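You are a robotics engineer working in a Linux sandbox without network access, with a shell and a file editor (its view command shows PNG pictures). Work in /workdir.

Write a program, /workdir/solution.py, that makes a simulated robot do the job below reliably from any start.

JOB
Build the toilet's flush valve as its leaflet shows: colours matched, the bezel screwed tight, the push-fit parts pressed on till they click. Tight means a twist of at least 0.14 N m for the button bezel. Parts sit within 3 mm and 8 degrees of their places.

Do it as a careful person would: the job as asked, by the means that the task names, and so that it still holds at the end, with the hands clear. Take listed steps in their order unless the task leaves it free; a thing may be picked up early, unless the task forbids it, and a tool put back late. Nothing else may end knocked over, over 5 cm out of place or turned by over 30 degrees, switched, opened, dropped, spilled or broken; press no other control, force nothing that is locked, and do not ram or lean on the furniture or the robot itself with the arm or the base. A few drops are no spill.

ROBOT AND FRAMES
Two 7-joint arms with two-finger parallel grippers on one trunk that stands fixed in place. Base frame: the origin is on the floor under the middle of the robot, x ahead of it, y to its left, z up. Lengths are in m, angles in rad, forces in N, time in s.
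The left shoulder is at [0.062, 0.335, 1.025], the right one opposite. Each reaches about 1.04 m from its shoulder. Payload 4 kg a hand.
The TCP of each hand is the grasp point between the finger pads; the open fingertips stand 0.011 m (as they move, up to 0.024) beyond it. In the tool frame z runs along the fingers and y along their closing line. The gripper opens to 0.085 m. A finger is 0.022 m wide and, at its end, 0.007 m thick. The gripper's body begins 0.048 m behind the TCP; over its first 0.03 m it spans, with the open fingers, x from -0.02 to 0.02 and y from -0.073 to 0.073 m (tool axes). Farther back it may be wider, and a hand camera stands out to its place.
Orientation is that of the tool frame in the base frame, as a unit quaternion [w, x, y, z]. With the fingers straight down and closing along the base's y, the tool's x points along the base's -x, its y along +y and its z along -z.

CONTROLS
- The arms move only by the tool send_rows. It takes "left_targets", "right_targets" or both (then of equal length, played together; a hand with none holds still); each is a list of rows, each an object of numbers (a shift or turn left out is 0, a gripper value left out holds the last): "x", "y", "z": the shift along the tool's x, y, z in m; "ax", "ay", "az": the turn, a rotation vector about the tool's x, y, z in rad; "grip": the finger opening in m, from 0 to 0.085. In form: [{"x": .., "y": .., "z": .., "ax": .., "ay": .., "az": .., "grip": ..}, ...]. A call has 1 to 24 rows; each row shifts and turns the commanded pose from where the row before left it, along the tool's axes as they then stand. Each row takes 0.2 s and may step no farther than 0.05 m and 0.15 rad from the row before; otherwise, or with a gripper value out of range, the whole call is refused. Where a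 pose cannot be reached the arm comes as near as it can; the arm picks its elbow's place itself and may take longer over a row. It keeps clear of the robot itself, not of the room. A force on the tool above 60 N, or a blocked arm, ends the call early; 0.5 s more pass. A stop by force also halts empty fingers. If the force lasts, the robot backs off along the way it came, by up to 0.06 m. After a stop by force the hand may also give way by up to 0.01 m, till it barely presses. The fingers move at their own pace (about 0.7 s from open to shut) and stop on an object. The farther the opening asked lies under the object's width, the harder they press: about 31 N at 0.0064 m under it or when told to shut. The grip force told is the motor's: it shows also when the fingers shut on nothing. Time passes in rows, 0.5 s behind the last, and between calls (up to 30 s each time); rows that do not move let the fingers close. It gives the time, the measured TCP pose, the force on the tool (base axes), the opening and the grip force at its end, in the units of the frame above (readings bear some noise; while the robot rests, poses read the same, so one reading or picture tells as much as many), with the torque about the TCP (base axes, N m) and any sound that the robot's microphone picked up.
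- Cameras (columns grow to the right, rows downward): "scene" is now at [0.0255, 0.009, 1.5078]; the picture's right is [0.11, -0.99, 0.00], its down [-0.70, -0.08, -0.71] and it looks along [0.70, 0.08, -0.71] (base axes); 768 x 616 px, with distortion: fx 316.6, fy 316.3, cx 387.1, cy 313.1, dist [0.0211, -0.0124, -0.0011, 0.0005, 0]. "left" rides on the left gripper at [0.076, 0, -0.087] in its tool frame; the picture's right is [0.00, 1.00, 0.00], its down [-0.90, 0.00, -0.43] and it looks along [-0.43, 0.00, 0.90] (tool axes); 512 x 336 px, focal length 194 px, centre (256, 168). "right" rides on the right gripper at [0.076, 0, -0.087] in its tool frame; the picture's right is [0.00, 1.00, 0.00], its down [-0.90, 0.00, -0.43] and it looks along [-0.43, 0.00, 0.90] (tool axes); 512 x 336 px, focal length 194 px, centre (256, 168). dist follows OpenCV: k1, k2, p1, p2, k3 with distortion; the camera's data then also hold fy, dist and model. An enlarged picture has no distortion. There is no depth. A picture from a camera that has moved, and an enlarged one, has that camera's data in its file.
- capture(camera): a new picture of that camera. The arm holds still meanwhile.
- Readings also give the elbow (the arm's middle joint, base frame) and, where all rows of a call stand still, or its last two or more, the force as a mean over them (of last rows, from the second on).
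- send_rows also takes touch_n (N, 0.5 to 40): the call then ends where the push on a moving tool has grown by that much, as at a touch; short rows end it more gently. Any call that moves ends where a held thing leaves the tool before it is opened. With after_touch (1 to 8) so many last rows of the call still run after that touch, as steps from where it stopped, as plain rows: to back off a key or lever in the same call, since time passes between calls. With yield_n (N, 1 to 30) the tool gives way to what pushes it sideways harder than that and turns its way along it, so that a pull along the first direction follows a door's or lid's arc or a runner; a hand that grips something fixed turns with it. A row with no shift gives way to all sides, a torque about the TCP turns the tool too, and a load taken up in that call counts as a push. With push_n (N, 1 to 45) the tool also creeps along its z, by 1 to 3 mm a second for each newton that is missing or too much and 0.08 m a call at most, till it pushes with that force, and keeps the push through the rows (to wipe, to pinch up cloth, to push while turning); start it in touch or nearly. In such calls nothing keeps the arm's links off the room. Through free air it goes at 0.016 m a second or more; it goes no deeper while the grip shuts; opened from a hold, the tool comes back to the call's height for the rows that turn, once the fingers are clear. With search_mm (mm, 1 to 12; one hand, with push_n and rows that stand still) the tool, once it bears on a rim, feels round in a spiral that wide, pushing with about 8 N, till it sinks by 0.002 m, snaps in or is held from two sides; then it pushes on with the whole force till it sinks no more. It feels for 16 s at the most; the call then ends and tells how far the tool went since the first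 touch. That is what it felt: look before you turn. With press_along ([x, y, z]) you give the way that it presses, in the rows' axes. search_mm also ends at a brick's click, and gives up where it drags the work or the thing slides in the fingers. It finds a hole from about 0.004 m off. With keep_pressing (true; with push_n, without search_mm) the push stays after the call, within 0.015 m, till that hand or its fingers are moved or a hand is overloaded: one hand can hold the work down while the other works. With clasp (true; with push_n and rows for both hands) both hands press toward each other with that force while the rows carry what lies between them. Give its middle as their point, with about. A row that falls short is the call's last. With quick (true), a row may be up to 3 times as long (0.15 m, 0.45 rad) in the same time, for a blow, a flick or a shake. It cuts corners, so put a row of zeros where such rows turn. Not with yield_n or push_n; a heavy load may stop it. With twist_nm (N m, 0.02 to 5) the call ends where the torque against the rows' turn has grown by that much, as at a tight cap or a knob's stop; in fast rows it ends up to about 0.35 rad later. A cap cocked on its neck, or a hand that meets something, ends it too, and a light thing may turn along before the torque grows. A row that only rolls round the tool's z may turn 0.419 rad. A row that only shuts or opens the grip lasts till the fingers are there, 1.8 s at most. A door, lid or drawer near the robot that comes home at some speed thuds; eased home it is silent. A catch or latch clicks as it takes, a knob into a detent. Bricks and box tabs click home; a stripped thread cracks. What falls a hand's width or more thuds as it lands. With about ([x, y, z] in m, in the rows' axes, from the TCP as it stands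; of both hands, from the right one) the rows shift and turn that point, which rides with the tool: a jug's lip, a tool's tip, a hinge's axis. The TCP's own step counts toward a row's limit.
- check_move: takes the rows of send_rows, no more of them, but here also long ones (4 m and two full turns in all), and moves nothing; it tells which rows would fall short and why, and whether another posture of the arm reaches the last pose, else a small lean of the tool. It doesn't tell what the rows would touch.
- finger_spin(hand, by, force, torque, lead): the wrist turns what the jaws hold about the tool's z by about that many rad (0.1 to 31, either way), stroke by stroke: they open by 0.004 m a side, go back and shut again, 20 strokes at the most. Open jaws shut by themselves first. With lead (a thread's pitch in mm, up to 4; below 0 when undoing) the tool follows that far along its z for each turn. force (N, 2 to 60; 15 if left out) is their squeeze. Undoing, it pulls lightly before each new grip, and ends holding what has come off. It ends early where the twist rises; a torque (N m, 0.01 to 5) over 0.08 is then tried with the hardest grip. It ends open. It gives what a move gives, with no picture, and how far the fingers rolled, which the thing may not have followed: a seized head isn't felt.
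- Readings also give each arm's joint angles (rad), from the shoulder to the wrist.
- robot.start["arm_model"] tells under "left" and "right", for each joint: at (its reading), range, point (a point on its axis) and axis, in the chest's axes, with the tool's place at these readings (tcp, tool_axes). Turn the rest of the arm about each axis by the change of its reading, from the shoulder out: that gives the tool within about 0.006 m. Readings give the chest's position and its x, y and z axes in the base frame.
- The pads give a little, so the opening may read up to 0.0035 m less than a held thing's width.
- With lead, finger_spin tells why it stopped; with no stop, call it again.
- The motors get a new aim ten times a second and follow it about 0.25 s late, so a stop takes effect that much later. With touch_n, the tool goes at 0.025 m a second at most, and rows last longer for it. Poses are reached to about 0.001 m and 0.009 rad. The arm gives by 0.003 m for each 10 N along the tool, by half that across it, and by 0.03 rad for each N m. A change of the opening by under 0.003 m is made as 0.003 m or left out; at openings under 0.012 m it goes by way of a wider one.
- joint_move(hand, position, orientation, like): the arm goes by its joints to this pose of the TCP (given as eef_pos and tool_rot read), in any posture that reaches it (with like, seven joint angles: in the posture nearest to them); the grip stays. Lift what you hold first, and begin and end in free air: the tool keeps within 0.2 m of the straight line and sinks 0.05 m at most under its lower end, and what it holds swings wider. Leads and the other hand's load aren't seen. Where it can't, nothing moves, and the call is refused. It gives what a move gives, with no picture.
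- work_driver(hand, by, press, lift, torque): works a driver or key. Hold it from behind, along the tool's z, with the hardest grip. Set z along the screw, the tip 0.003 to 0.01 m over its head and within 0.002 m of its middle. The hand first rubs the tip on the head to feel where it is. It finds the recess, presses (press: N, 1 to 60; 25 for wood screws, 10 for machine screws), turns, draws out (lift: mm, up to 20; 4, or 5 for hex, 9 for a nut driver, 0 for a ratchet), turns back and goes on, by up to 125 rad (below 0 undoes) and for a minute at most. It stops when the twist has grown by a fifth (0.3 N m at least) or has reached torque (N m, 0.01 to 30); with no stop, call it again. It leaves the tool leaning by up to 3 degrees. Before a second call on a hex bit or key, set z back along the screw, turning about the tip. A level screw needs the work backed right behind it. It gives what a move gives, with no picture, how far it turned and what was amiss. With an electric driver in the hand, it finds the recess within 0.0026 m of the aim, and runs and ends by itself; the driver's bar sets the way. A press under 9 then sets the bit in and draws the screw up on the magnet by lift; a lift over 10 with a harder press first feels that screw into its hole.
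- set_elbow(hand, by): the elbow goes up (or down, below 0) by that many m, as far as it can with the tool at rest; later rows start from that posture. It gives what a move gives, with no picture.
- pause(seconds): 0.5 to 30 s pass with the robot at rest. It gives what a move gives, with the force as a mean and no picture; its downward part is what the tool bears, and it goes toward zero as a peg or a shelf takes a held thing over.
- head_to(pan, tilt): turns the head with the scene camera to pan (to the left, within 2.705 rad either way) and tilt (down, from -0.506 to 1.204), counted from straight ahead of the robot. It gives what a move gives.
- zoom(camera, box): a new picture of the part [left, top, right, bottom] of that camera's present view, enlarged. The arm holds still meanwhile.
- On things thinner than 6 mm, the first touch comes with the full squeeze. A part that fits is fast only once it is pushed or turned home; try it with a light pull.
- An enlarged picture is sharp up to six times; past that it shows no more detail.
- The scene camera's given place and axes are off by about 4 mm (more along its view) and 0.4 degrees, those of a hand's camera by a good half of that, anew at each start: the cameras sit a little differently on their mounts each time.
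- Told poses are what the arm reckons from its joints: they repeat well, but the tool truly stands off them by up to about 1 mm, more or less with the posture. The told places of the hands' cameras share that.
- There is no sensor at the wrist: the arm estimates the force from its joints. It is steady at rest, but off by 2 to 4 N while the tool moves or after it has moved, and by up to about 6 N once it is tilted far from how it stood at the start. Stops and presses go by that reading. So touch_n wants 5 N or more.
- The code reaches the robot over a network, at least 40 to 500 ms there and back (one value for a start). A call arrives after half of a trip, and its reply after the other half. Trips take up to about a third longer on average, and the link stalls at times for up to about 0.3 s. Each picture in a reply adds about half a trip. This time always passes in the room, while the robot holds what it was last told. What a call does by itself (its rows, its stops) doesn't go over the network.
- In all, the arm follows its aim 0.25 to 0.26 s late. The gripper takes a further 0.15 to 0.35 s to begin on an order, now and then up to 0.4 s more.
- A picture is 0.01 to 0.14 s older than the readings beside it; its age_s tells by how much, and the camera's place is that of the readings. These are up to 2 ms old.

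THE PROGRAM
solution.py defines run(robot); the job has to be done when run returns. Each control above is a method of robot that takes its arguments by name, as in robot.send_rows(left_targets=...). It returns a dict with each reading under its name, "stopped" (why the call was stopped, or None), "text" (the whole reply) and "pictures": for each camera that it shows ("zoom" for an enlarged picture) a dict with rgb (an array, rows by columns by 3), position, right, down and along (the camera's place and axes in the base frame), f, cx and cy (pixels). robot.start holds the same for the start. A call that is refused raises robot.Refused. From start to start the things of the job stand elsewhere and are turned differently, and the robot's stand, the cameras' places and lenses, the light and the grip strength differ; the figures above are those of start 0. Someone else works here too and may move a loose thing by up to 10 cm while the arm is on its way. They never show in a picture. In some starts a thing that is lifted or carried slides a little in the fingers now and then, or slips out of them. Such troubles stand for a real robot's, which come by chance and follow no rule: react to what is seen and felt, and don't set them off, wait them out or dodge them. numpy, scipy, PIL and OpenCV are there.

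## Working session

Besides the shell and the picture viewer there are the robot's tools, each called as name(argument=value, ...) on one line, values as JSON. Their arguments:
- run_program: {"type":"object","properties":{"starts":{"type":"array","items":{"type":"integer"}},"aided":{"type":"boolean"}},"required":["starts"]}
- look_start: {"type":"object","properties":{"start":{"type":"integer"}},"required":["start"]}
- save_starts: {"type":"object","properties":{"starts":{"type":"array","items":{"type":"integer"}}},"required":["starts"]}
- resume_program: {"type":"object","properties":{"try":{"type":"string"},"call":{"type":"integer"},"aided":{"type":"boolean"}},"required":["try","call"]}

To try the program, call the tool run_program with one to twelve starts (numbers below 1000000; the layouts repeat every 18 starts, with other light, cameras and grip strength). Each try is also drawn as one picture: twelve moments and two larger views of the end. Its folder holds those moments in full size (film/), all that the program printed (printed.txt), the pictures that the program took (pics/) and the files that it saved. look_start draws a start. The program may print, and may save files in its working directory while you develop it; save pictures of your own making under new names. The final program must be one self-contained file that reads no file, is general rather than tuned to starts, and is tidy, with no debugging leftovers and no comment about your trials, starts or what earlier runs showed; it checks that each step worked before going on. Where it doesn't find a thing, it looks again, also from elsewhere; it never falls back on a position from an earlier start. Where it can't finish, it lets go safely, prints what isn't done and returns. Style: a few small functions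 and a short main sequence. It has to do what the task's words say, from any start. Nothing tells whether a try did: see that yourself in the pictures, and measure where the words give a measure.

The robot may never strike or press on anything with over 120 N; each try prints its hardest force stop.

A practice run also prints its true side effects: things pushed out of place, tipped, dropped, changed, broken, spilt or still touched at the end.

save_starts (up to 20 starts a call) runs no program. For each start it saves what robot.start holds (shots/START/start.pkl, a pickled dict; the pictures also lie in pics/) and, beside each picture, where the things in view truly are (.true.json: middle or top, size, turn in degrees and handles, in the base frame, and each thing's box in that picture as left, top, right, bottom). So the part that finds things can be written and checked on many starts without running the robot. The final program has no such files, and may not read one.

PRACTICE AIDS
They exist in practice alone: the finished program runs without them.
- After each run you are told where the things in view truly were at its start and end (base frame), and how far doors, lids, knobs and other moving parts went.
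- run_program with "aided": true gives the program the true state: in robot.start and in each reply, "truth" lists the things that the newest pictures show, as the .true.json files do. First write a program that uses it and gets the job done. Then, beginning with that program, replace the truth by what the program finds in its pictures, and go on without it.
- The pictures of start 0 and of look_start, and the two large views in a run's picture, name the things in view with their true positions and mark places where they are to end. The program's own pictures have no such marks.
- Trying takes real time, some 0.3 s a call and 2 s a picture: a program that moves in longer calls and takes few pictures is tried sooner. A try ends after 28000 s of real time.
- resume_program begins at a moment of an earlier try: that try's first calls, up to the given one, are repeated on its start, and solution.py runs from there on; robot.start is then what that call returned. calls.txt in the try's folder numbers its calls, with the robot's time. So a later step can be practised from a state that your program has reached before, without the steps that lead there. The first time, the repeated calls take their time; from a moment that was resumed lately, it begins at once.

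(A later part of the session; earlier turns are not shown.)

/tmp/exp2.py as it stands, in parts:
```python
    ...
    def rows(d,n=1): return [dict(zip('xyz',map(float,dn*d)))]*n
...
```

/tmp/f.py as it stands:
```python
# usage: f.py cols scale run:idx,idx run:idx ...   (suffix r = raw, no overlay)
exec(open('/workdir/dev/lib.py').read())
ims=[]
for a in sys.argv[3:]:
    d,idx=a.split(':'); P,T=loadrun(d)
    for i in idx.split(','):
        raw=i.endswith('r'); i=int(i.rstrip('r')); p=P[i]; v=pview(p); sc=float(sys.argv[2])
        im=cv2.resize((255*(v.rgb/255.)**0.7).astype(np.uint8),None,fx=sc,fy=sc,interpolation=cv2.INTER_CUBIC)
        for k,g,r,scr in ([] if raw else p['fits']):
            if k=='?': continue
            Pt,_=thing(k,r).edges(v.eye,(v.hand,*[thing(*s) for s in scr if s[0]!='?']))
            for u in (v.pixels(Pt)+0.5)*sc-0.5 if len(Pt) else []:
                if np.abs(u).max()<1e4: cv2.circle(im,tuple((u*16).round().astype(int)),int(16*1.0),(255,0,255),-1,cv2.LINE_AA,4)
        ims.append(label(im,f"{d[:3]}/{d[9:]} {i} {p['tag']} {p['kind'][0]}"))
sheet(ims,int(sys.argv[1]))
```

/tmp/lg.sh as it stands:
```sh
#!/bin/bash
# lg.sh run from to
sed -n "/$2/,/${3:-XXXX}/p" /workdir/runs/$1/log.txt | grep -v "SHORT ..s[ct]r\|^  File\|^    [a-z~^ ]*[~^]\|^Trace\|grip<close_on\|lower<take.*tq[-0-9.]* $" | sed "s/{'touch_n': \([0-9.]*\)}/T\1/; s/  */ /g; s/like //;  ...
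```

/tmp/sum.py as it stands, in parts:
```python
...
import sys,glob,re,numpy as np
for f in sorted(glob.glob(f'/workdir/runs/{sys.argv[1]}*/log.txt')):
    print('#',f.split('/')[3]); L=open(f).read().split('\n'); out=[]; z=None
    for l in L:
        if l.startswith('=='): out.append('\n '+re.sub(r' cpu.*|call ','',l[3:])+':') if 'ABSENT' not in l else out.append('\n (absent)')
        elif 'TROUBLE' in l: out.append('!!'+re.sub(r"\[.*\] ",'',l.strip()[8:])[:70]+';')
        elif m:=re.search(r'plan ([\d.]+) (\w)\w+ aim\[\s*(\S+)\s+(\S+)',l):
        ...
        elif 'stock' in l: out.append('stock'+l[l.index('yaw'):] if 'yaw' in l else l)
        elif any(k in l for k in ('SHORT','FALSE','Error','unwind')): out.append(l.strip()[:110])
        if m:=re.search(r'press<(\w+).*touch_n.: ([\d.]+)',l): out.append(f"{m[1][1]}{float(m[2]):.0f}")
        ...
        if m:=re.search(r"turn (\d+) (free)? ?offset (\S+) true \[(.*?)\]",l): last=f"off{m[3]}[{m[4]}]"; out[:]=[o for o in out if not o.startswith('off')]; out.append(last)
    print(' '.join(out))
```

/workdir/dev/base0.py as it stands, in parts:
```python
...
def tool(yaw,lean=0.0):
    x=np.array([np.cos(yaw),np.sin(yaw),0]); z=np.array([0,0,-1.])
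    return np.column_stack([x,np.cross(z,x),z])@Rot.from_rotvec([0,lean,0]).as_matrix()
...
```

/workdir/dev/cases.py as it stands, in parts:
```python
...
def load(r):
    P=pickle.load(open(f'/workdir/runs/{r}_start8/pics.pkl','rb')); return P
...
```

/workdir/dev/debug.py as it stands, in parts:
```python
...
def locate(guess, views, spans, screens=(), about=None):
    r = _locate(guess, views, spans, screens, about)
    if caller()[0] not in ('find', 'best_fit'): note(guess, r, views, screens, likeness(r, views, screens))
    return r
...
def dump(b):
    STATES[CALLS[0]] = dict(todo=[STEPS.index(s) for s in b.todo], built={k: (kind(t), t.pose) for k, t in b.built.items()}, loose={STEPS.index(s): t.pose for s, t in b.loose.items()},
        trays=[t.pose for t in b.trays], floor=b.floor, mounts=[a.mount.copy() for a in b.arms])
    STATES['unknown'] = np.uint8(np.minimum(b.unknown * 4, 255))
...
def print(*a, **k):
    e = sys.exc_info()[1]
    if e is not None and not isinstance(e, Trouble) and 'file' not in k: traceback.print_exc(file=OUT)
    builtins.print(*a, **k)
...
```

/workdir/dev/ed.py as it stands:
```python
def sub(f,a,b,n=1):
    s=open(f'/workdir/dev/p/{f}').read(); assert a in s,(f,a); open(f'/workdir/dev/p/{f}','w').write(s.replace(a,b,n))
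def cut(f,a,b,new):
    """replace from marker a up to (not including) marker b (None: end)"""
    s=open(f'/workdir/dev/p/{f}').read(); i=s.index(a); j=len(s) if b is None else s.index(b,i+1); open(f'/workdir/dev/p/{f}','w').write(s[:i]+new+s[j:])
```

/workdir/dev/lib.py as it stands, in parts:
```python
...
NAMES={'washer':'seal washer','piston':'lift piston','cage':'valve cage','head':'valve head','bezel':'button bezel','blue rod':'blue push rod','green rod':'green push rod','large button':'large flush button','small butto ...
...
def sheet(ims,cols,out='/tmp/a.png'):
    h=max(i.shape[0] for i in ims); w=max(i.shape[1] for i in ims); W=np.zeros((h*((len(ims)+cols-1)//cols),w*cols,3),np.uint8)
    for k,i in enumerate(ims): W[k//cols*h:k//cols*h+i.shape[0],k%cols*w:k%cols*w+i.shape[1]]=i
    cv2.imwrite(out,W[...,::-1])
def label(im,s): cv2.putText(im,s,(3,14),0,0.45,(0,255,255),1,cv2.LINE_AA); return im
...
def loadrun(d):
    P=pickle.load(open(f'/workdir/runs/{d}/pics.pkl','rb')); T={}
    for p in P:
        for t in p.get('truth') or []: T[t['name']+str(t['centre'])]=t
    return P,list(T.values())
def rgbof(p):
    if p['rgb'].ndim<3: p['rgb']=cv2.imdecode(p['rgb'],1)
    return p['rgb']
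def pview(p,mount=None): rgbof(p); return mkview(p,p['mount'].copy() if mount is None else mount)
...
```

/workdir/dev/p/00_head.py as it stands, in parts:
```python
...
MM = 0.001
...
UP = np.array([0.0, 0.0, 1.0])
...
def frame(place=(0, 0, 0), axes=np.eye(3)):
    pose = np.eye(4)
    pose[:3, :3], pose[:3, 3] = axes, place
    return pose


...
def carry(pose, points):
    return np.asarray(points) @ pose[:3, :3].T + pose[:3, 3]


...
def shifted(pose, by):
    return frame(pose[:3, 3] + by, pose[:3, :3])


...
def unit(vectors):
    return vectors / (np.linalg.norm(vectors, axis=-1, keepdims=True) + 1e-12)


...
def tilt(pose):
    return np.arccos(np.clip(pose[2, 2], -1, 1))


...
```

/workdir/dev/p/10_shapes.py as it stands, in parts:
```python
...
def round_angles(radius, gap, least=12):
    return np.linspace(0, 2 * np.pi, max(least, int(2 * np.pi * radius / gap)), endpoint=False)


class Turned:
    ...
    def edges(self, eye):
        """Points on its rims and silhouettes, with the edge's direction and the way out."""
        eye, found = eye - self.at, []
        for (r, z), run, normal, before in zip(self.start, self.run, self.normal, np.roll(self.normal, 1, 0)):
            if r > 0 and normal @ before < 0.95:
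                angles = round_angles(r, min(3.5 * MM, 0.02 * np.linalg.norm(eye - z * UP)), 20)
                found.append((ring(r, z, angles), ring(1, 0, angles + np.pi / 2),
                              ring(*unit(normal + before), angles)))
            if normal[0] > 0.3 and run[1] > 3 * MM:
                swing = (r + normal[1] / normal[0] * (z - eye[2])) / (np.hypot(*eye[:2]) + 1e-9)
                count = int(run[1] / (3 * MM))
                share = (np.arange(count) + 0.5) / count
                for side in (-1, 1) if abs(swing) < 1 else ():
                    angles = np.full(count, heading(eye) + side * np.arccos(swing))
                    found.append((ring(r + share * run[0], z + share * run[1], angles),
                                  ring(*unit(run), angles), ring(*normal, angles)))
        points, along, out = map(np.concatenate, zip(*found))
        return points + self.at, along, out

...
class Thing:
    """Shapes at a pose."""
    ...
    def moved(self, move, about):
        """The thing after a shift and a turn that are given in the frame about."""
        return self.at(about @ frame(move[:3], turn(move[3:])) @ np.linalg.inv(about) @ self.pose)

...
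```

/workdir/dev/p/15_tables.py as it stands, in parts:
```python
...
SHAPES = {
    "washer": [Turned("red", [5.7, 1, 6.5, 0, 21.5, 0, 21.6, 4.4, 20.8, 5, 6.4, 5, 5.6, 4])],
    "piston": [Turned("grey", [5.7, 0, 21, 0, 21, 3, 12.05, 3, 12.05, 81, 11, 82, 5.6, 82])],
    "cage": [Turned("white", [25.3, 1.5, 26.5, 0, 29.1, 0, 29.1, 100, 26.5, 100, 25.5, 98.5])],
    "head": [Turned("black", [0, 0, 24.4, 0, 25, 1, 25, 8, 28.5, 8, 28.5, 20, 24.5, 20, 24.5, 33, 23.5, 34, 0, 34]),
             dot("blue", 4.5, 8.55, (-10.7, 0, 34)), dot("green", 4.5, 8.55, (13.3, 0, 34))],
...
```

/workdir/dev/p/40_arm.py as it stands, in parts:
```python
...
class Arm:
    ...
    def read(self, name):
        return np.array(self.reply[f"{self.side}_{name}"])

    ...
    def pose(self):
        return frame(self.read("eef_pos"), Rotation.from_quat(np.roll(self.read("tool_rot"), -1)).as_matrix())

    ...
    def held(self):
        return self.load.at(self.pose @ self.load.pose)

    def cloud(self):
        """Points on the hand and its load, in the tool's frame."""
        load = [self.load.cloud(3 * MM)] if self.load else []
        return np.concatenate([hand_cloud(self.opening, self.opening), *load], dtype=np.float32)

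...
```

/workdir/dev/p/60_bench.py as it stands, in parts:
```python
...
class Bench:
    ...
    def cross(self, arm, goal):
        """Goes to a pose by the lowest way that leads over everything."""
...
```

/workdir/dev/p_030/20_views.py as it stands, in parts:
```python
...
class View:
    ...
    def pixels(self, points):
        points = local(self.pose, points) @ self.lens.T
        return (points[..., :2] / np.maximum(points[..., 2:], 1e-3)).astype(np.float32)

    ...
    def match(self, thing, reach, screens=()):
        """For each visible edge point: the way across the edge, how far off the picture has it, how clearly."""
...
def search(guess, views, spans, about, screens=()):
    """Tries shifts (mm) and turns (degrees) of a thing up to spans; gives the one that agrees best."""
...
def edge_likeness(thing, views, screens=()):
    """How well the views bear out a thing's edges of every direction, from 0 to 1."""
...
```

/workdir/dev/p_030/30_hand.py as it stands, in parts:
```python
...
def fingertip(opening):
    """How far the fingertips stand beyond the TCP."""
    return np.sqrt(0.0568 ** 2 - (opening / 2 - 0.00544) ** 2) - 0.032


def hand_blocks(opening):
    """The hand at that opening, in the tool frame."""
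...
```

```bash
cd /workdir; python - <<'E'
s=open('/tmp/sum.py').read()
s=s.replace("glob.glob(f'/workdir/runs/{sys.argv[1]}*/log.txt')","glob.glob(f'/workdir/runs/{sys.argv[1]}/log.txt')")
s=s.replace("    for l in L:\n","    for l in L:\n        if 'unwind' in l or 'does not show on its seat' in l or 'ABSENT' in l or (\"'look_again']\" in l and 'not on the jig' in l) or re.search(r'see_seated.* like 0\\.[012]',l): continue\n")
s=s.replace("l.strip()[:110]","re.sub(r' +',' ',l.strip())[:70]")
s=s.replace("    print(' '.join(out))","    t=' '.join(out).split('\\n'); print('\\n'.join(x[:330] for x in t if len(sys.argv)>2 or re.search('!!|<|P[0-9]|SHORT|POP|off|err|Error|in\\\\S+ in',x)))")
open('/tmp/sum.py','w').write(s)
E
python /tmp/sum.py 032_start0; python /tmp/sum.py 032_start6; grep -h "SHORT" runs/032_start3/log.txt runs/032_start6/log.txt | sed 's/.*approached as far as the arm can//' | cut -c1-150;  /tmp/lg.sh 032_start3 "== cage" "== ABS" | grep "lower\|press"; /tmp/lg.sh 032_start14 "== stop of the blue float call 783" "TROUBLE"
```

```text
# 032_start0
stockyaw 28.5/28.0 ['cage err[-2.4 -0.7 -0. ] tilt 89.7/90', 'green rod err[-0.7 -1.2  0.2] tilt 120.9/118'] <29 see_seated 0.30 e208.7> !!120 it is not on the jig; 
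 washer 120: in15.5 r-0.6 !!168 it is not on the jig; 
 piston 168: in4.3 r-0.0 !!214 it is not on the jig; 
 cage 214: <59 look_over 0.14 e18.2> !!224 it is not where it was seen; stockyaw 28.4/28.0 ['cage err[-1.8 -0.2 -0.1] tilt 89.7/90', 'green rod err[-0.8 -1.   0.4] tilt 121.8/118'] 
 cage 301: in1.7 u14 r-0.0 r24 SNAP r0.2 !!362 it is not on the jig; 
 head 362: P4.5l P4.5l in1.0 u14 r2.1 r23 SNAP r-0.3 !!423 it is not on the jig; 
 bezel 423: in6.4 r6.0 POP SNAP off-4.6[-65.0, 23.0, 28.0] r0.6 
 blue rod 621: <153 see_load 0.49 e3.7> <154 see_load 0.61 e3.6> in15.4 r-0.3 
 green rod 655: P9.0r-relay P8.3r-relay P6.5l <159 look_over 0.23 e1.3> !!683 it is not where it was seen;     bench.take_stock(views)   File "solution.py", line 1659, in stock     _stock(b, views); truth = [t for v in views for t in v.truth or []]; bad = []   File "solution.py", line 1158, in take_stock ValueError: operands cou
# 032_start6
stockyaw 16.1/16.0 ['tube err[-0.3 -1.1  0.6] tilt 89.9/90'] <31 see_seated 0.32 e188.5> <33 see_seated 0.30 e188.0> !!120 it is not on the jig; 
 washer 120: in13.9 r0.1 !!168 it is not on the jig; 
 piston 168: in0.8 r0.3 !!215 it is not on the jig; 
 cage 215: in0.8 u14 r0.6 r24 SNAP r0.2 !!275 it is not on the jig; 
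 head 275: P3.9l P3.9l in2.1 u14 SNAP r0.5 !!324 it is not on the jig; 
 bezel 324: in5.4 r6.2 off-2.9[-71.0, 13.0, 16.0] r-0.0 
 green rod 554: <131 see_load 0.39 e1.2> in28.0 in12.1 r0.6 !!610 it is not on the jig; 
 large button 610: P3.1r P3.1r in0.7 u14 SNAP r0.0 
 small button 643: P5.0l P5.1l in0.3 u14 SNAP r0.0 
 blue float 678: in29.7 r0.7 !!726 it is not on the jig; 
 green float 726: in56.2 r0.7 !!773 it is not on the jig; 
 stop of the blue float 773: P3.6l P3.6l <179 look_over 0.05 e57.0> !!784 it is not where it was seen; stockyaw 15.9/16.0 ['tube err[-0.2 -0.6  0.6] tilt 89.9/90'] 
 stop of the blue float 863: P3.3l P3.3l <206 see_load 0.51 e3.7> <207 see_load 0.59 e3.7> in4.6 u14 <210 see_jig 0.28 e1.3> !!905 it is not on the jig; stockyaw 16.4/16.0 ['stop of the green float err[210.8 165.4  -3.6] tilt 0.0/0', 'tube err[-0.3 -0.9  0.6] tilt 90.0/90'] 
 stop of the blue float 983: P3.5l P3.5l <240 see_load 0.23 e13.0> <241 see_load 0.37 e9.7> <241 line_up 0.03 e0.4> in10.5 in10.4 in10.8 in10.8 in10.7 in10.8 in10.4 <242 see_load 0.34 e9.6> <243 see_load 0.41 e9.1> <243 line_up 0.03 e0.4> in10.5 in10.5 in10.9 in10.4 in10.3 in10.5 in10.7 <244 see_load 0.36 e6.8> <245 see_load 0.5
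 stop of the blue float 1209: P3.3l P3.3l <272 see_load 0.40 e3.5> <273 see_load 0.52 e3.7> <273 line_up 0.01 e1.5> SHORT ['slide_on', 'slide_on'] left [ 0.2 -0.2 5.3] 0.0 [ 0.23 0.513 - in15.2 in15.2 in15.4 in15.4 in15.7 in15.3 in15.1 <274 see_load 0.52 e4.8> <275 see_load 0.49 e5.3> <275 line_up 0.01 e0.7> in15.5 in15.4 in15.1
 stop of the blue float 1433: P3.3l P3.3l <305 see_load 0.14 e8.8> !!1449 it does not show between the fingers; stockyaw 15.7/16.0 ['stop of the green float err[ 262.8 -265.   -76.3] tilt 0.0/44', 'tube err[-0.2 -0.8  0.6] tilt 90.0/90'] 
 stop of the blue float 1533: P3.2l P3.2l <332 see_load 0.53 e4.1> <333 see_load 0.64 e3.5> <333 line_up 0.02 e0.7> SHORT ['slide_on', 'slide_on'] left [0. 0.1 5.2] 0.0 [ 0.318 0.56 0.19 in9.8 in10.6 in9.6 in9.6 in9.5 in9.5 in9.7 <334 see_load 0.27 e6.8> <335 see_load 0.36 e2.7> <335 line_up 0.02 e1.1> SHORT ['slide_on', 'slide_
 stop of the blue float 1758: r-0.8 !!1778 it is not on the jig; 
 stop of the green float 1778: P3.2l P3.2l <372 see_load 0.19 e9.6> !!1794 it does not show between the fingers; <391 see_jig 0.22 e28.6> !!1867 the jig is not where it was seen; <392 see_jig 0.18 e29.0> !!1870 the jig is not where it was seen; <393 see_jig 0.19 e25.9> !!1873 the jig is not where it was seen; stockyaw -5.7/17.0 
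 stop of the green float 1873: P3.2l P3.2l <396 see_load 0.17 e0.8> !!1890 it does not show between the fingers; stockyaw 16.3/17.0 ['tube err[-0.2 -0.8  0.6] tilt 90.1/90'] 
 stop of the green float 1974: P3.3l P3.3l in0.8 u14 SNAP r-0.4 <431 see_jig 0.42 e3.6> !!2022 it is not on the jig; 
 tube 2022: P7.2l P7.7l SHORT ['cross', 'travel'] left [-32.1 139. -0.6] 2.81 [ 0.035 0.998 0. !!2037 the left arm did not get there: out of reach; <455 see_jig 0.41 e5.7> stockyaw 17.1/17.0 ['tube err[ 2.1 -2.   7.4] tilt 98.7/90'] 
 tube 2121: P3.4l <459 look_over 0.32 e7.4> !!2126 it is not where it was seen;     bench.take_stock(views)   File "solution.py", line 1659, in stock     _stock(b, views); truth = [t for v in views for t in v.truth or []]; bad = []   File "solution.py", line 1158, in take_stock ValueError: operands could not be broadcast togethe
: row 1 (row 1: joint 6 at its end (1 is at the shoulder); short by 0.005 m and 0.07 rad)
    SHORT ['cross', 'travel'] right [ -43.  -127.1   24.7] 1.59 [-0.478  0.918 -0.635  0.918  0.178  1.59  -1.07 ] 
    SHORT ['cross', 'travel'] right [ -80.8 -175.2   -0.7] 2.45 [ 0.218  0.688  0.225  0.885 -0.264  1.82  -0.387] 
: row 1 (row 1: joint 6 at its end (1 is at the shoulder); short by 0.012 m and 0.122 rad)
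: row 3 (row 3: joint 6 at its end (1 is at the shoulder); short by 0.005 m and 0.017 rad)
    SHORT ['cross', 'travel'] right [143.1  32.8  46.5] 2.09 [ 0.464  0.946 -0.251  0.571  0.62   1.477  1.48 ] 
    SHORT ['slide_on', 'slide_on'] left [ 0.2 -0.2  5.3] 0.0 [ 0.23   0.513 -0.026  1.454  0.04   1.033 -0.199] 
    SHORT ['slide_on', 'slide_on'] left [ 0.3 -1.   7.1] 0.0 [ 0.264  0.4   -0.016  1.705  0.112  0.707 -0.284] 
    SHORT ['slide_on', 'slide_on'] left [ 0.1 -0.7  6.2] 0.0 [ 0.265  0.403 -0.012  1.703  0.115  0.705 -0.29 ] 
    SHORT ['slide_on', 'slide_on'] left [ 0.9 -0.4  6.3] 0.0 [ 0.253  0.403 -0.019  1.7    0.103  0.712 -0.276] 
    SHORT ['slide_on', 'slide_on'] left [ 0.4 -0.7  6.7] 0.0 [ 0.257  0.4   -0.021  1.705  0.11   0.709 -0.269] 
    SHORT ['slide_on', 'slide_on'] left [ 0.8 -0.7  6.1] 0.0 [ 0.262  0.4   -0.017  1.709  0.112  0.703 -0.283] 
    SHORT ['slide_on', 'slide_on'] left [ 0.5 -0.   5.9] 0.0 [ 0.265  0.401 -0.014  1.705  0.113  0.705 -0.288] 
    SHORT ['slide_on', 'slide_on'] left [ 0.6 -0.7  5.1] 0.0 [ 0.265  0.403 -0.016  1.705  0.112  0.703 -0.284] 
    SHORT ['slide_on', 'slide_on'] left [0.  0.1 5.2] 0.0 [ 0.318  0.56   0.192  1.372 -0.182  1.154  0.845] 
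    SHORT ['slide_on', 'slide_on'] left [ 0.8 -0.   5.3] 0.0 [ 0.284  0.555  0.148  1.405 -0.175  1.103  0.833] 
: row 1 (row 1: joint 4, 6 at its end (1 is at the shoulder); short by 0.006 m and 0.087 rad)
 [239] t410 lower<slide_on T10 z108.0 w58.0 f[-0.8 1.5 7.1] 
 [240] t412 press<put T14 z108.0 w58.0 f[-0.4 0.4 3.4] TOUCH row 8
 [253] t436 lower<press_on_top T6.0 z156.1 w44.7 f[0.6 0.8 0.7] TOUCH row 7
 [254] t441 press<press_on_top T24.0 z130.0 w52.7 f[2.5 5.3 7.6] 
 [256] t447 press<press_on_top T32.0 z113.8 w52.7 f[-3.6 1.3 29.7] 
 [257] t449 press<press_on_top z115.8 w52.5 f[1.7 1.1 0.7] stopped in row 1 (right hand): the held thing left the tool
 [258] t453 press<press_on_top T40 z115.3 w52.1 f[-1.6 -0.3 3.6] TOUCH row 20
== stop of the blue float call 783 cpu 185
 plan 4.3 right aim[ 1.4 0.45 -0. ] flaw 1.3 w0.016 
 pic179 look_over stop 0.66 moved [0.5 0.3 0. ] err[ 0.2 -0.6 0.5] tilt 0.0/0
 plan 4.3 right aim[ 1.4 0.45 -0. ] flaw 1.3 w0.016 
 pic180 look_over stop 0.65 moved [ 0.1 0. -0. ] err[ 0.4 -0.6 0.5] tilt 0.0/0
 pic181 see_load stop 0.29 moved [-0.2 -2.4 -9.2] err[-1.1 -2.2 -9.8] tilt 1.3/1
 pic181 see_jig jig 0.59 moved [-0.1 -0.2 -0. ] err[ 0. -0.9 0.4] tilt 0.0/0 yaw 126.7/127.0
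 pic182 see_load stop 0.47 moved [ 0.5 0.7 -0.2] err[-0.6 -2.1 -9.6] tilt 1.8/1
 pic182 line_up jig 0.40 moved [0.7 0.4 0. ] err[ 0.7 -0.5 0.4] tilt 0.0/0 yaw 126.7/127.0
 slide_on seated z127.7 aim[1. 0.4 0. ] mouth 9
 [808] t1359 lower<slide_on T10 z127.1 w15.2 f[-0.3 -0.2 4.7] 
 in: True off [ 1.1 -0.2 -0.5]
 [809] t1362 press<put T14 z120.3 w15.2 f[-0.4 1.4 2.6] TOUCH row 12
 pic183 see_jig jig 0.58 moved [-0.3 0.1 0. ] err[ 0.4 -0.4 0.4] tilt 0.0/0 yaw 127.1/127.0
 pic184 see_seated stop 0.14 moved [ 0.3 -0. 9. ] err[-31.5 -1.1 65.5] tilt 0.0/84
 TROUBLE 816 ['see_seated', 'inspect', 'inspect'] it does not show on its seat
```

```bash
cd /workdir; sed -n '250,262p' runs/032_start3/calls.txt | cut -c1-100; grep -h "press_on_top" runs/032_*/log.txt runs/030_*/log.txt | sed "s/.*\] t\([0-9]*\) \(.....\)<press_on_top/\1 \2/; s/{'touch_n': \([0-9.]\{1,4\}\)[0-9]*}/T\1/; s/  */ /g; s/tq.*heard/heard/; s/ tq.*//; s/| TOUCH.*//" | paste - - | cut -c1-150; ls runs/032_start3/pics | head -3; ls runs/032_start3/film;  OMP_NUM_THREADS=1 python /tmp/f.py 3 1 032_start14:181,182 032_start6:206,207,240,241,272,273,372
```

```text
250 432.5 s send_rows
251 433.3 s send_rows
252 434.0 s send_rows
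253 436.2 s send_rows
254 440.7 s send_rows
255 442.1 s send_rows
256 447.3 s send_rows
257 448.8 s send_rows
258 453.2 s send_rows
259 454.7 s send_rows
260 457.5 s send_rows
261 458.5 s pause
262 458.6 s zoom
674 lower T6.0 z155.3 w45.6 f[0.6 0.5 2.6]	679 press T24.0 z132.7 w48.8 f[-0.8 1.2 11.8] heard: snap
681 press z138.0 w49.2 f[-0.1 0.3 3.2]	793 lower T6.0 z184.0 w0.0 f[-1.4 2.1 4.7]
796 press T22.8 z182.7 w0.0 f[-1.4 0.3 2.4] heard: snap 	450 lower T6.0 z154.7 w46.4 f[-1.4 -0.1 2.7]
454 press T24.0 z148.7 w44.0 f[-1.8 -0.9 4.4] heard: snap 	543 lower T6.0 z183.3 w0.0 f[-1.5 -0.2 5.4]
546 press T22.8 z182.1 w0.0 f[-0.8 -1. 1.9] heard: snap 	463 lower T6.0 z155.1 w45.3 f[1.1 2.2 3.6]
468 press T24.0 z142.2 w47.7 f[-0.8 -1.6 4.8] heard: snap 	579 lower T6.0 z183.9 w0.0 f[0.5 2.5 3. ]
582 press T22.8 z182.5 w0.0 f[-1.1 0.9 2.1] heard: snap 	436 lower T6.0 z156.1 w44.7 f[0.6 0.8 0.7]
441 press T24.0 z130.0 w52.7 f[2.5 5.3 7.6]	447 press T32.0 z113.8 w52.7 f[-3.6 1.3 29.7]
449 press z115.8 w52.5 f[1.7 1.1 0.7]	453 press T40 z115.3 w52.1 f[-1.6 -0.3 3.6]
547 lower T6.0 z185.4 w0.0 f[1.6 0.2 0.4]	550 press T22.8 z182.9 w0.0 f[2. 0.6 0.2] heard: snap, snap 
508 lower T6.0 z154.4 w45.9 f[1.1 0. 1.9]	512 press T24.0 z153.3 w42.0 f[1.5 0. 2.1] heard: snap 
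379 lower T6.0 z155.5 w45.0 f[1.2 0.4 2.6]	383 press T28.0 z148.2 w48.4 f[0.5 0.9 4.4] heard: snap 
348 lower T6.0 z154.9 w45.6 f[ 1.4 -0.9 0.4]	352 press T28.0 z150.9 w47.3 f[ 0.6 -0.2 3.3] heard: snap 
416 lower T6.0 z183.4 w0.0 f[ 0.6 -0.8 0.7]	419 press T25.2 z182.5 w0.0 f[ 1.1 -0.6 0.9] heard: snap 
342 lower T6.0 z155.2 w46.1 f[1.1 0.1 0.7]	347 press T28.0 z140.8 w49.1 f[-1.8 2.7 4.6] heard: snap 
415 lower T6.0 z183.6 w0.0 f[-1.1 1.7 5.4]	418 press T25.2 z182.5 w0.0 f[-0.4 1.7 3.7] heard: snap 
1450 lower T6.0 z176.4 w32.3 f[ 0.9 -0.4 3.1]	1452 press T19.5 z175.6 w28.4 f[ 0.8 -0.1 2.8] heard: snap 
000_left.json
000_left.png
000_right.json
00_0s.png
01_48s.png
02_112s.png
03_222s.png
04_349s.png
05_547s.png
06_893s.png
07_1100s.png
08_1358s.png
09_1671s.png
10_2084s.png
11_2492s.png
```

View /tmp/a.png

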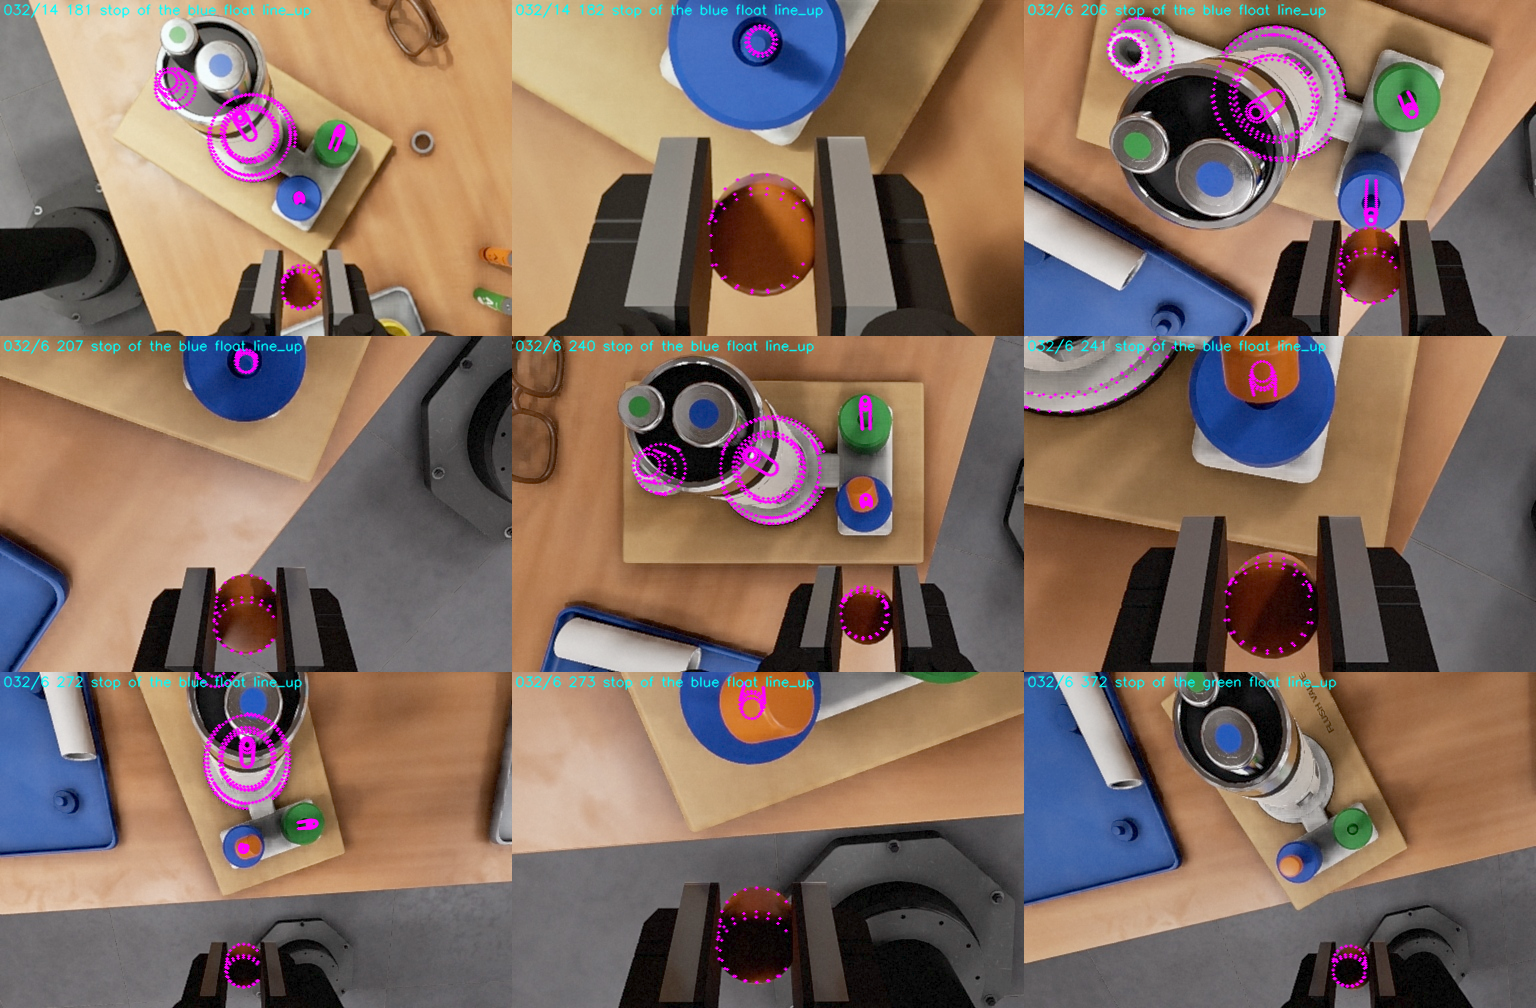

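```bash
cd /workdir; cat > /tmp/t4.py <<'E'
exec(open('/workdir/dev/lib.py').read())
import os
cases=[]; rows=[]
for d in sorted(os.listdir('/workdir/runs')):
    if d[:3] not in sys.argv[1:] or not os.path.exists(f'/workdir/runs/{d}/pics.pkl'): continue
    P,T=loadrun(d); grip=None; prev=None
    for i,p in enumerate(P):
        if p['kind'][0]!='line_up': prev=None; continue
        if not p['fits'] or not p.get('truth'): continue
        k,g,r,_=p['fits'][0]
        if k not in NAMES: continue
        if prev is None: grip=np.linalg.inv(p['tool'])@g; n=0
        prev=k; n+=1
        h=Thing(SHAPES[k],frame()).cloud(MM)[:,2].max(); c=carry(p['tool']@grip,[0,0,h/2]); cr=carry(r,[0,0,h/2])
        ts=[t for t in p['truth'] if t['name']==NAMES[k]]
        if not ts: continue
        t=min(ts,key=lambda t:np.linalg.norm(c-t['centre'])); 
        y=p['tool'][:3,1]; A=np.transpose([unit(np.cross(y,UP)),y,UP])
        e=(t['centre']-c)@A*1e3; f=(cr-t['centre'])@A*1e3; rows.append([*e,*f])
        if np.abs(e).max()>2.6 or t['tilt']>3: print(d,i,k,n,'true slide',e.round(1),'tilt',t['tilt'],'fit err',f.round(1))
        rgbof(p); cases.append(dict(run=d,i=i,k=k,n=n,p={**p,'rgb':cv2.imencode('.jpg',p['rgb'],[1,97])[1]},grip=grip,centre=t['centre'],tilt=t['tilt'],h=h))
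R=np.array(rows); print(len(R),'median abs',np.median(abs(R),0).round(2),'p90',np.percentile(abs(R),90,axis=0).round(2))
pickle.dump(cases,open('/tmp/loads.pkl','wb'))
E
OMP_NUM_THREADS=1 python /tmp/t4.py 026 027 028 030 032
```

```text
026_start8 37 piston 2 true slide [ 2.2  0.2 -3. ] tilt 2 fit err [-1.6 -0.5  3.9]
030_start8 30 washer 1 true slide [-2.1 -0.2  3. ] tilt 0 fit err [ 2.8 -0.3 -2.5]
032_start14 36 washer 1 true slide [-0.3  0.1 -3.2] tilt 0 fit err [ 0.7  0.7 -2.3]
032_start14 37 washer 2 true slide [-0.7  0.5 -2.2] tilt 9 fit err [ 0.4  0.8 -3.4]
032_start3 37 washer 2 true slide [ 1.5 -0.7 -0.9] tilt 4 fit err [ 0.4  0.5 -2. ]
032_start6 243 stop 4 true slide [0.3 1.3 0.4] tilt 4 fit err [ 1.3 -0.5 -9.1]
032_start6 244 stop 5 true slide [0.2 1.6 1. ] tilt 5 fit err [ 1.1 -0.5 -6.8]
032_start6 245 stop 6 true slide [0.6 0.9 0.4] tilt 6 fit err [ 0.6  0.3 -6.1]
032_start6 274 stop 3 true slide [ 1.2 -0.8  2.3] tilt 7 fit err [ 2.5  1.7 -4.8]
032_start6 276 stop 5 true slide [ 1.2 -0.4  2.3] tilt 7 fit err [ 2.7  1.2 -5. ]
032_start6 277 stop 6 true slide [ 1.6 -0.   2.8] tilt 5 fit err [ 0.8  0.8 -2.1]
032_start6 334 stop 3 true slide [2.2 0.6 7.4] tilt 12 fit err [ 3.9 -0.  -6.8]
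032_start6 335 stop 4 true slide [ 2.6 -0.3  6.5] tilt 13 fit err [ 0.8  1.2 -2.7]
032_start6 336 stop 5 true slide [2.7 0.  9.6] tilt 16 fit err [ 0.8  0.9 -2.8]
032_start6 337 stop 6 true slide [2.9 0.3 9. ] tilt 16 fit err [ 0.5  1.  -2.3]
213 median abs [0.55 0.5  0.5  0.72 0.74 0.64] p90 [1.52 1.29 1.27 1.65 1.44 3.71]
```

```bash
cd /workdir; cat > /tmp/t5.py <<'E'
exec(open('/workdir/dev/lib.py').read())
C=[c for c in pickle.load(open('/tmp/loads.pkl','rb')) if c['n']==2][int(sys.argv[1])::2]; out=[]
for c in C:
    p=c['p']; v=pview(p); tool=p['tool']; held=Thing(SHAPES[c['k']],tool@c['grip'])
    axis,across=held.pose[:3,2],tool[:3,1]
    about=frame(tool[:3,3],np.transpose([unit(np.cross(across,axis)),across,axis])); about=shifted(about,tool[:3,2]*(fingertip(p['width'])-9*MM))
    R={}
    for x in (0,-3,3):
        for z in range(-12,13,3):
            f=locate(held.moved(np.array([x,0,z,0,0,0])*MM,about),[v],[2,1.5,1.5,1,10,8*(len(held.shapes)>2)],about=about)
            pts,ac,_,cl=v.match(f,0.4*MM)
            R[x,z]=(edge_likeness(f,[v]),cl.sum(),len(cl),*((carry(f.pose,[0,0,c['h']/2])-c['centre'])@about[:3,:3]*1e3),np.degrees(tilt(f.pose)))
    out.append((c['run'],c['i'],c['k'],c['tilt'],R))
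pickle.dump(out,open(f'/tmp/fits{sys.argv[1]}.pkl','wb'))
E
(OMP_NUM_THREADS=1 python /tmp/t5.py 0 & OMP_NUM_THREADS=1 python /tmp/t5.py 1; wait); cat > /tmp/t6.py <<'E'
import pickle,numpy as np,collections
np.set_printoptions(suppress=True,linewidth=170,precision=2)
F=sum((pickle.load(open(f'/tmp/fits{k}.pkl','rb')) for k in (0,1)),[])
by=collections.defaultdict(list)
for r,i,k,t,R in F: by[k].append((r,i,R))
for k,L in by.items():
    l0=np.array([R[0,0][0] for _,_,R in L]); e=np.array([R[0,0][3:] for _,_,R in L])
    wrong=np.array([max(v[0] for v in R.values() if abs(v[5])>3.5 and v[5]<0)/R[0,0][0] for _,_,R in L])
    slid=np.array([R[0,0][0]/R[0,6][0] for _,_,R in L])
    print(f"{k:13} n{len(L)} like {l0.min():.2f}/{np.median(l0):.2f} errmax {abs(e).max(0).round(1)} wrong/true {np.median(wrong):.2f} max {wrong.max():.2f}  true/(6mm off) min {slid.min():.2f} med {np.median(slid):.2f}")
E
python /tmp/t6.py
```

```text
washer        n12 like 0.44/0.57 errmax [2.3 2.  2.2 9.4] wrong/true 0.84 max 1.10  true/(6mm off) min 1.67 med 2.01
cage          n10 like 0.48/0.61 errmax [1.1 2.3 0.7 1.1] wrong/true 0.55 max 0.69  true/(6mm off) min 1.44 med 1.61
bezel         n11 like 0.53/0.59 errmax [0.9 1.6 1.2 2.8] wrong/true 0.63 max 0.78  true/(6mm off) min 1.22 med 1.90
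piston        n12 like 0.42/0.61 errmax [1.4 2.1 3.1 1.6] wrong/true 0.67 max 0.92  true/(6mm off) min 1.18 med 1.38
head          n10 like 0.49/0.56 errmax [1.7 1.6 0.8 0.4] wrong/true 0.57 max 0.70  true/(6mm off) min 1.51 med 2.04
blue rod      n6 like 0.23/0.40 errmax [0.6 1.7 0.7 1.5] wrong/true 0.96 max 1.08  true/(6mm off) min 0.86 med 1.03
large button  n4 like 0.55/0.59 errmax [1.  1.3 1.4 1.7] wrong/true 0.93 max 1.04  true/(6mm off) min 1.22 med 1.28
blue float    n4 like 0.67/0.76 errmax [1.1 1.1 1.  0.6] wrong/true 0.52 max 0.63  true/(6mm off) min 1.84 med 1.91
stop          n11 like 0.31/0.50 errmax [1.5 1.1 1.8 3.7] wrong/true 1.20 max 1.42  true/(6mm off) min 1.01 med 2.11
tube          n2 like 0.63/0.70 errmax [0.2 0.9 0.4 0.6] wrong/true 0.64 max 0.75  true/(6mm off) min 1.84 med 1.94
green rod     n5 like 0.35/0.46 errmax [1.2 1.4 0.9 3. ] wrong/true 1.04 max 1.22  true/(6mm off) min 0.94 med 1.05
small button  n4 like 0.60/0.65 errmax [1.7 1.3 1.2 3.3] wrong/true 1.00 max 1.03  true/(6mm off) min 1.20 med 1.34
green float   n4 like 0.60/0.69 errmax [2.1 0.9 1.2 0.7] wrong/true 0.53 max 0.67  true/(6mm off) min 1.57 med 1.97
funnel        n2 like 0.42/0.60 errmax [1.6 1.1 0.7 0.6] wrong/true 0.53 max 0.55  true/(6mm off) min 2.06 med 2.84
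```

```bash
cd /workdir; cat > /tmp/t7.py <<'E'
exec(open('/workdir/dev/lib.py').read())
C=[c for c in pickle.load(open('/tmp/loads.pkl','rb')) if c['n']==2 and c['k'] in ('stop','green rod')]; ims=[]
for c in [c for c in C if c['k']=='stop'][:8]+[c for c in C if c['k']!='stop'][:4]:
    p=c['p']; v=pview(p); held=Thing(SHAPES[c['k']],p['tool']@c['grip']); about=frame(held.middle,p['tool'][:3,:3])
    f=locate(held,[v],[2,1.5,.5,1,3,0],about=about)
    sc=3; im=cv2.resize((255*(v.rgb/255.)**0.5).astype(np.uint8),None,fx=sc,fy=sc,interpolation=cv2.INTER_CUBIC)
    P,A,O,Cl=v.match(f,0.4*MM)
    for u,cl in zip((v.pixels(P)+.5)*sc-.5,Cl): cv2.circle(im,tuple((u*16).round().astype(int)),24,(0,255,0) if cl>.4 else (255,0,255),-1,cv2.LINE_AA,4)
    cc=(v.pixels(f.middle)+.5)*sc; im=cv2.getRectSubPix(im,(380,380),(float(cc[0]),float(cc[1])))
    ims.append(label(im,f"{c['run'][2:]} {c['i']} {edge_likeness(f,[v]):.2f} w{p['width']*1e3:.1f}"))
sheet(ims,4)
E
OMP_NUM_THREADS=1 python /tmp/t7.py
```

```text
(no output)
```

View /tmp/a.png

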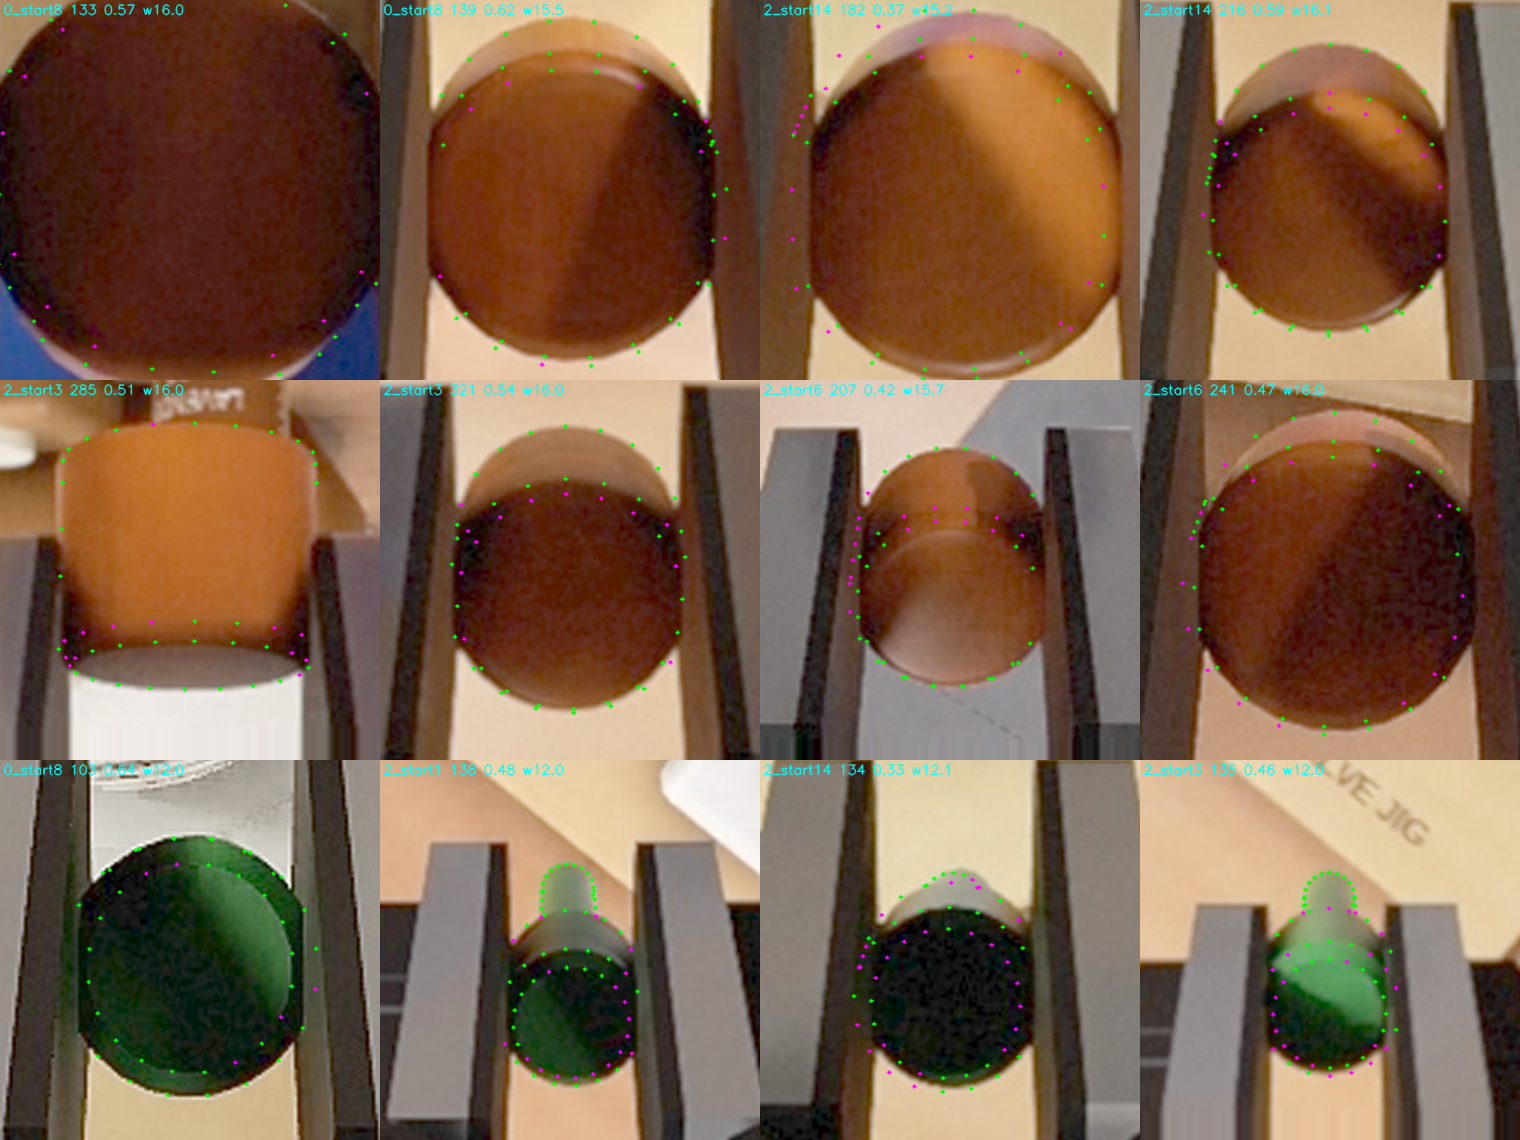

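```bash
cd /workdir; python - <<'E'
exec(open('/workdir/dev/ed.py').read())
sub('10_shapes.py','''                angles = round_angles(r, min(3.5 * MM, 0.02 * np.linalg.norm(eye - z * UP)), 20)
''','''                far = np.linalg.norm(eye - z * UP)
                angles = round_angles(r, min(3.5 * MM, np.clip(r / 8, 0.007 * far, 0.02 * far)), 20)
''')
s=open('/tmp/t5.py').read()
s=s.replace("if c['n']==2]","if c['n']==2 and c['k'] in sys.argv[2].split(',') and c['tilt']<10]")
s=s.replace("    R={}\n","    R={}; v.hand=Thing(hand_blocks(p['width']-float(sys.argv[3])*MM),tool)\n")
s=s.replace("for c in C:","if len(sys.argv)>4: exec(sys.argv[4])\nfor c in C:")
s=s.replace("range(-12,13,3)","(-12,-9,-6,0,6)")
open('/tmp/t5.py','w').write(s)
E
r(){ (OMP_NUM_THREADS=1 python /tmp/t5.py 0 "$@" & OMP_NUM_THREADS=1 python /tmp/t5.py 1 "$@"; wait); python /tmp/t6.py; echo; }
r "stop,blue rod,green rod,large button,small button,washer" 4
r stop 4 'SHAPES["stop"]=[Turned("orange",[0,9,2.6,9,2.6,0,7.95,0,7.95,12.8,0,12.8])]'
r stop 4 'SHAPES["stop"]=[Turned("orange",[0,9,2.6,9,2.6,0.2,7.85,0.2,7.85,12.8,0,12.8])]'
r stop 3 'SHAPES["stop"]=[Turned("orange",[0,9,2.6,9,2.6,0.3,7.75,0.3,7.75,12.7,0,12.7])]'
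```

```text
washer        n12 like 0.52/0.61 errmax [2.4 2.1 2.2 9.5] wrong/true 0.81 max 0.96  true/(6mm off) min 1.31 med 1.63
green rod     n5 like 0.24/0.44 errmax [1.2 1.4 0.9 3.8] wrong/true 1.06 max 1.20  true/(6mm off) min 0.69 med 1.06
small button  n4 like 0.62/0.66 errmax [1.6 1.3 1.2 3.4] wrong/true 0.99 max 1.01  true/(6mm off) min 1.16 med 1.27
stop          n11 like 0.22/0.32 errmax [1.4 1.1 1.8 4.3] wrong/true 0.79 max 1.11  true/(6mm off) min 0.58 med 1.31
blue rod      n6 like 0.16/0.28 errmax [0.7 1.8 0.8 1.5] wrong/true 0.97 max 1.57  true/(6mm off) min 0.58 med 0.87
large button  n4 like 0.55/0.69 errmax [1.  1.3 1.4 1.6] wrong/true 0.83 max 0.91  true/(6mm off) min 0.97 med 1.34

stop          n11 like 0.14/0.26 errmax [1.8 1.1 1.9 4.5] wrong/true 1.26 max 2.27  true/(6mm off) min 1.23 med 1.56

stop          n11 like 0.17/0.35 errmax [1.7 1.1 1.8 4.8] wrong/true 0.90 max 1.65  true/(6mm off) min 1.16 med 2.56

stop          n11 like 0.20/0.49 errmax [2.3 1.1 1.7 5.7] wrong/true 0.76 max 1.81  true/(6mm off) min 1.09 med 3.24
```

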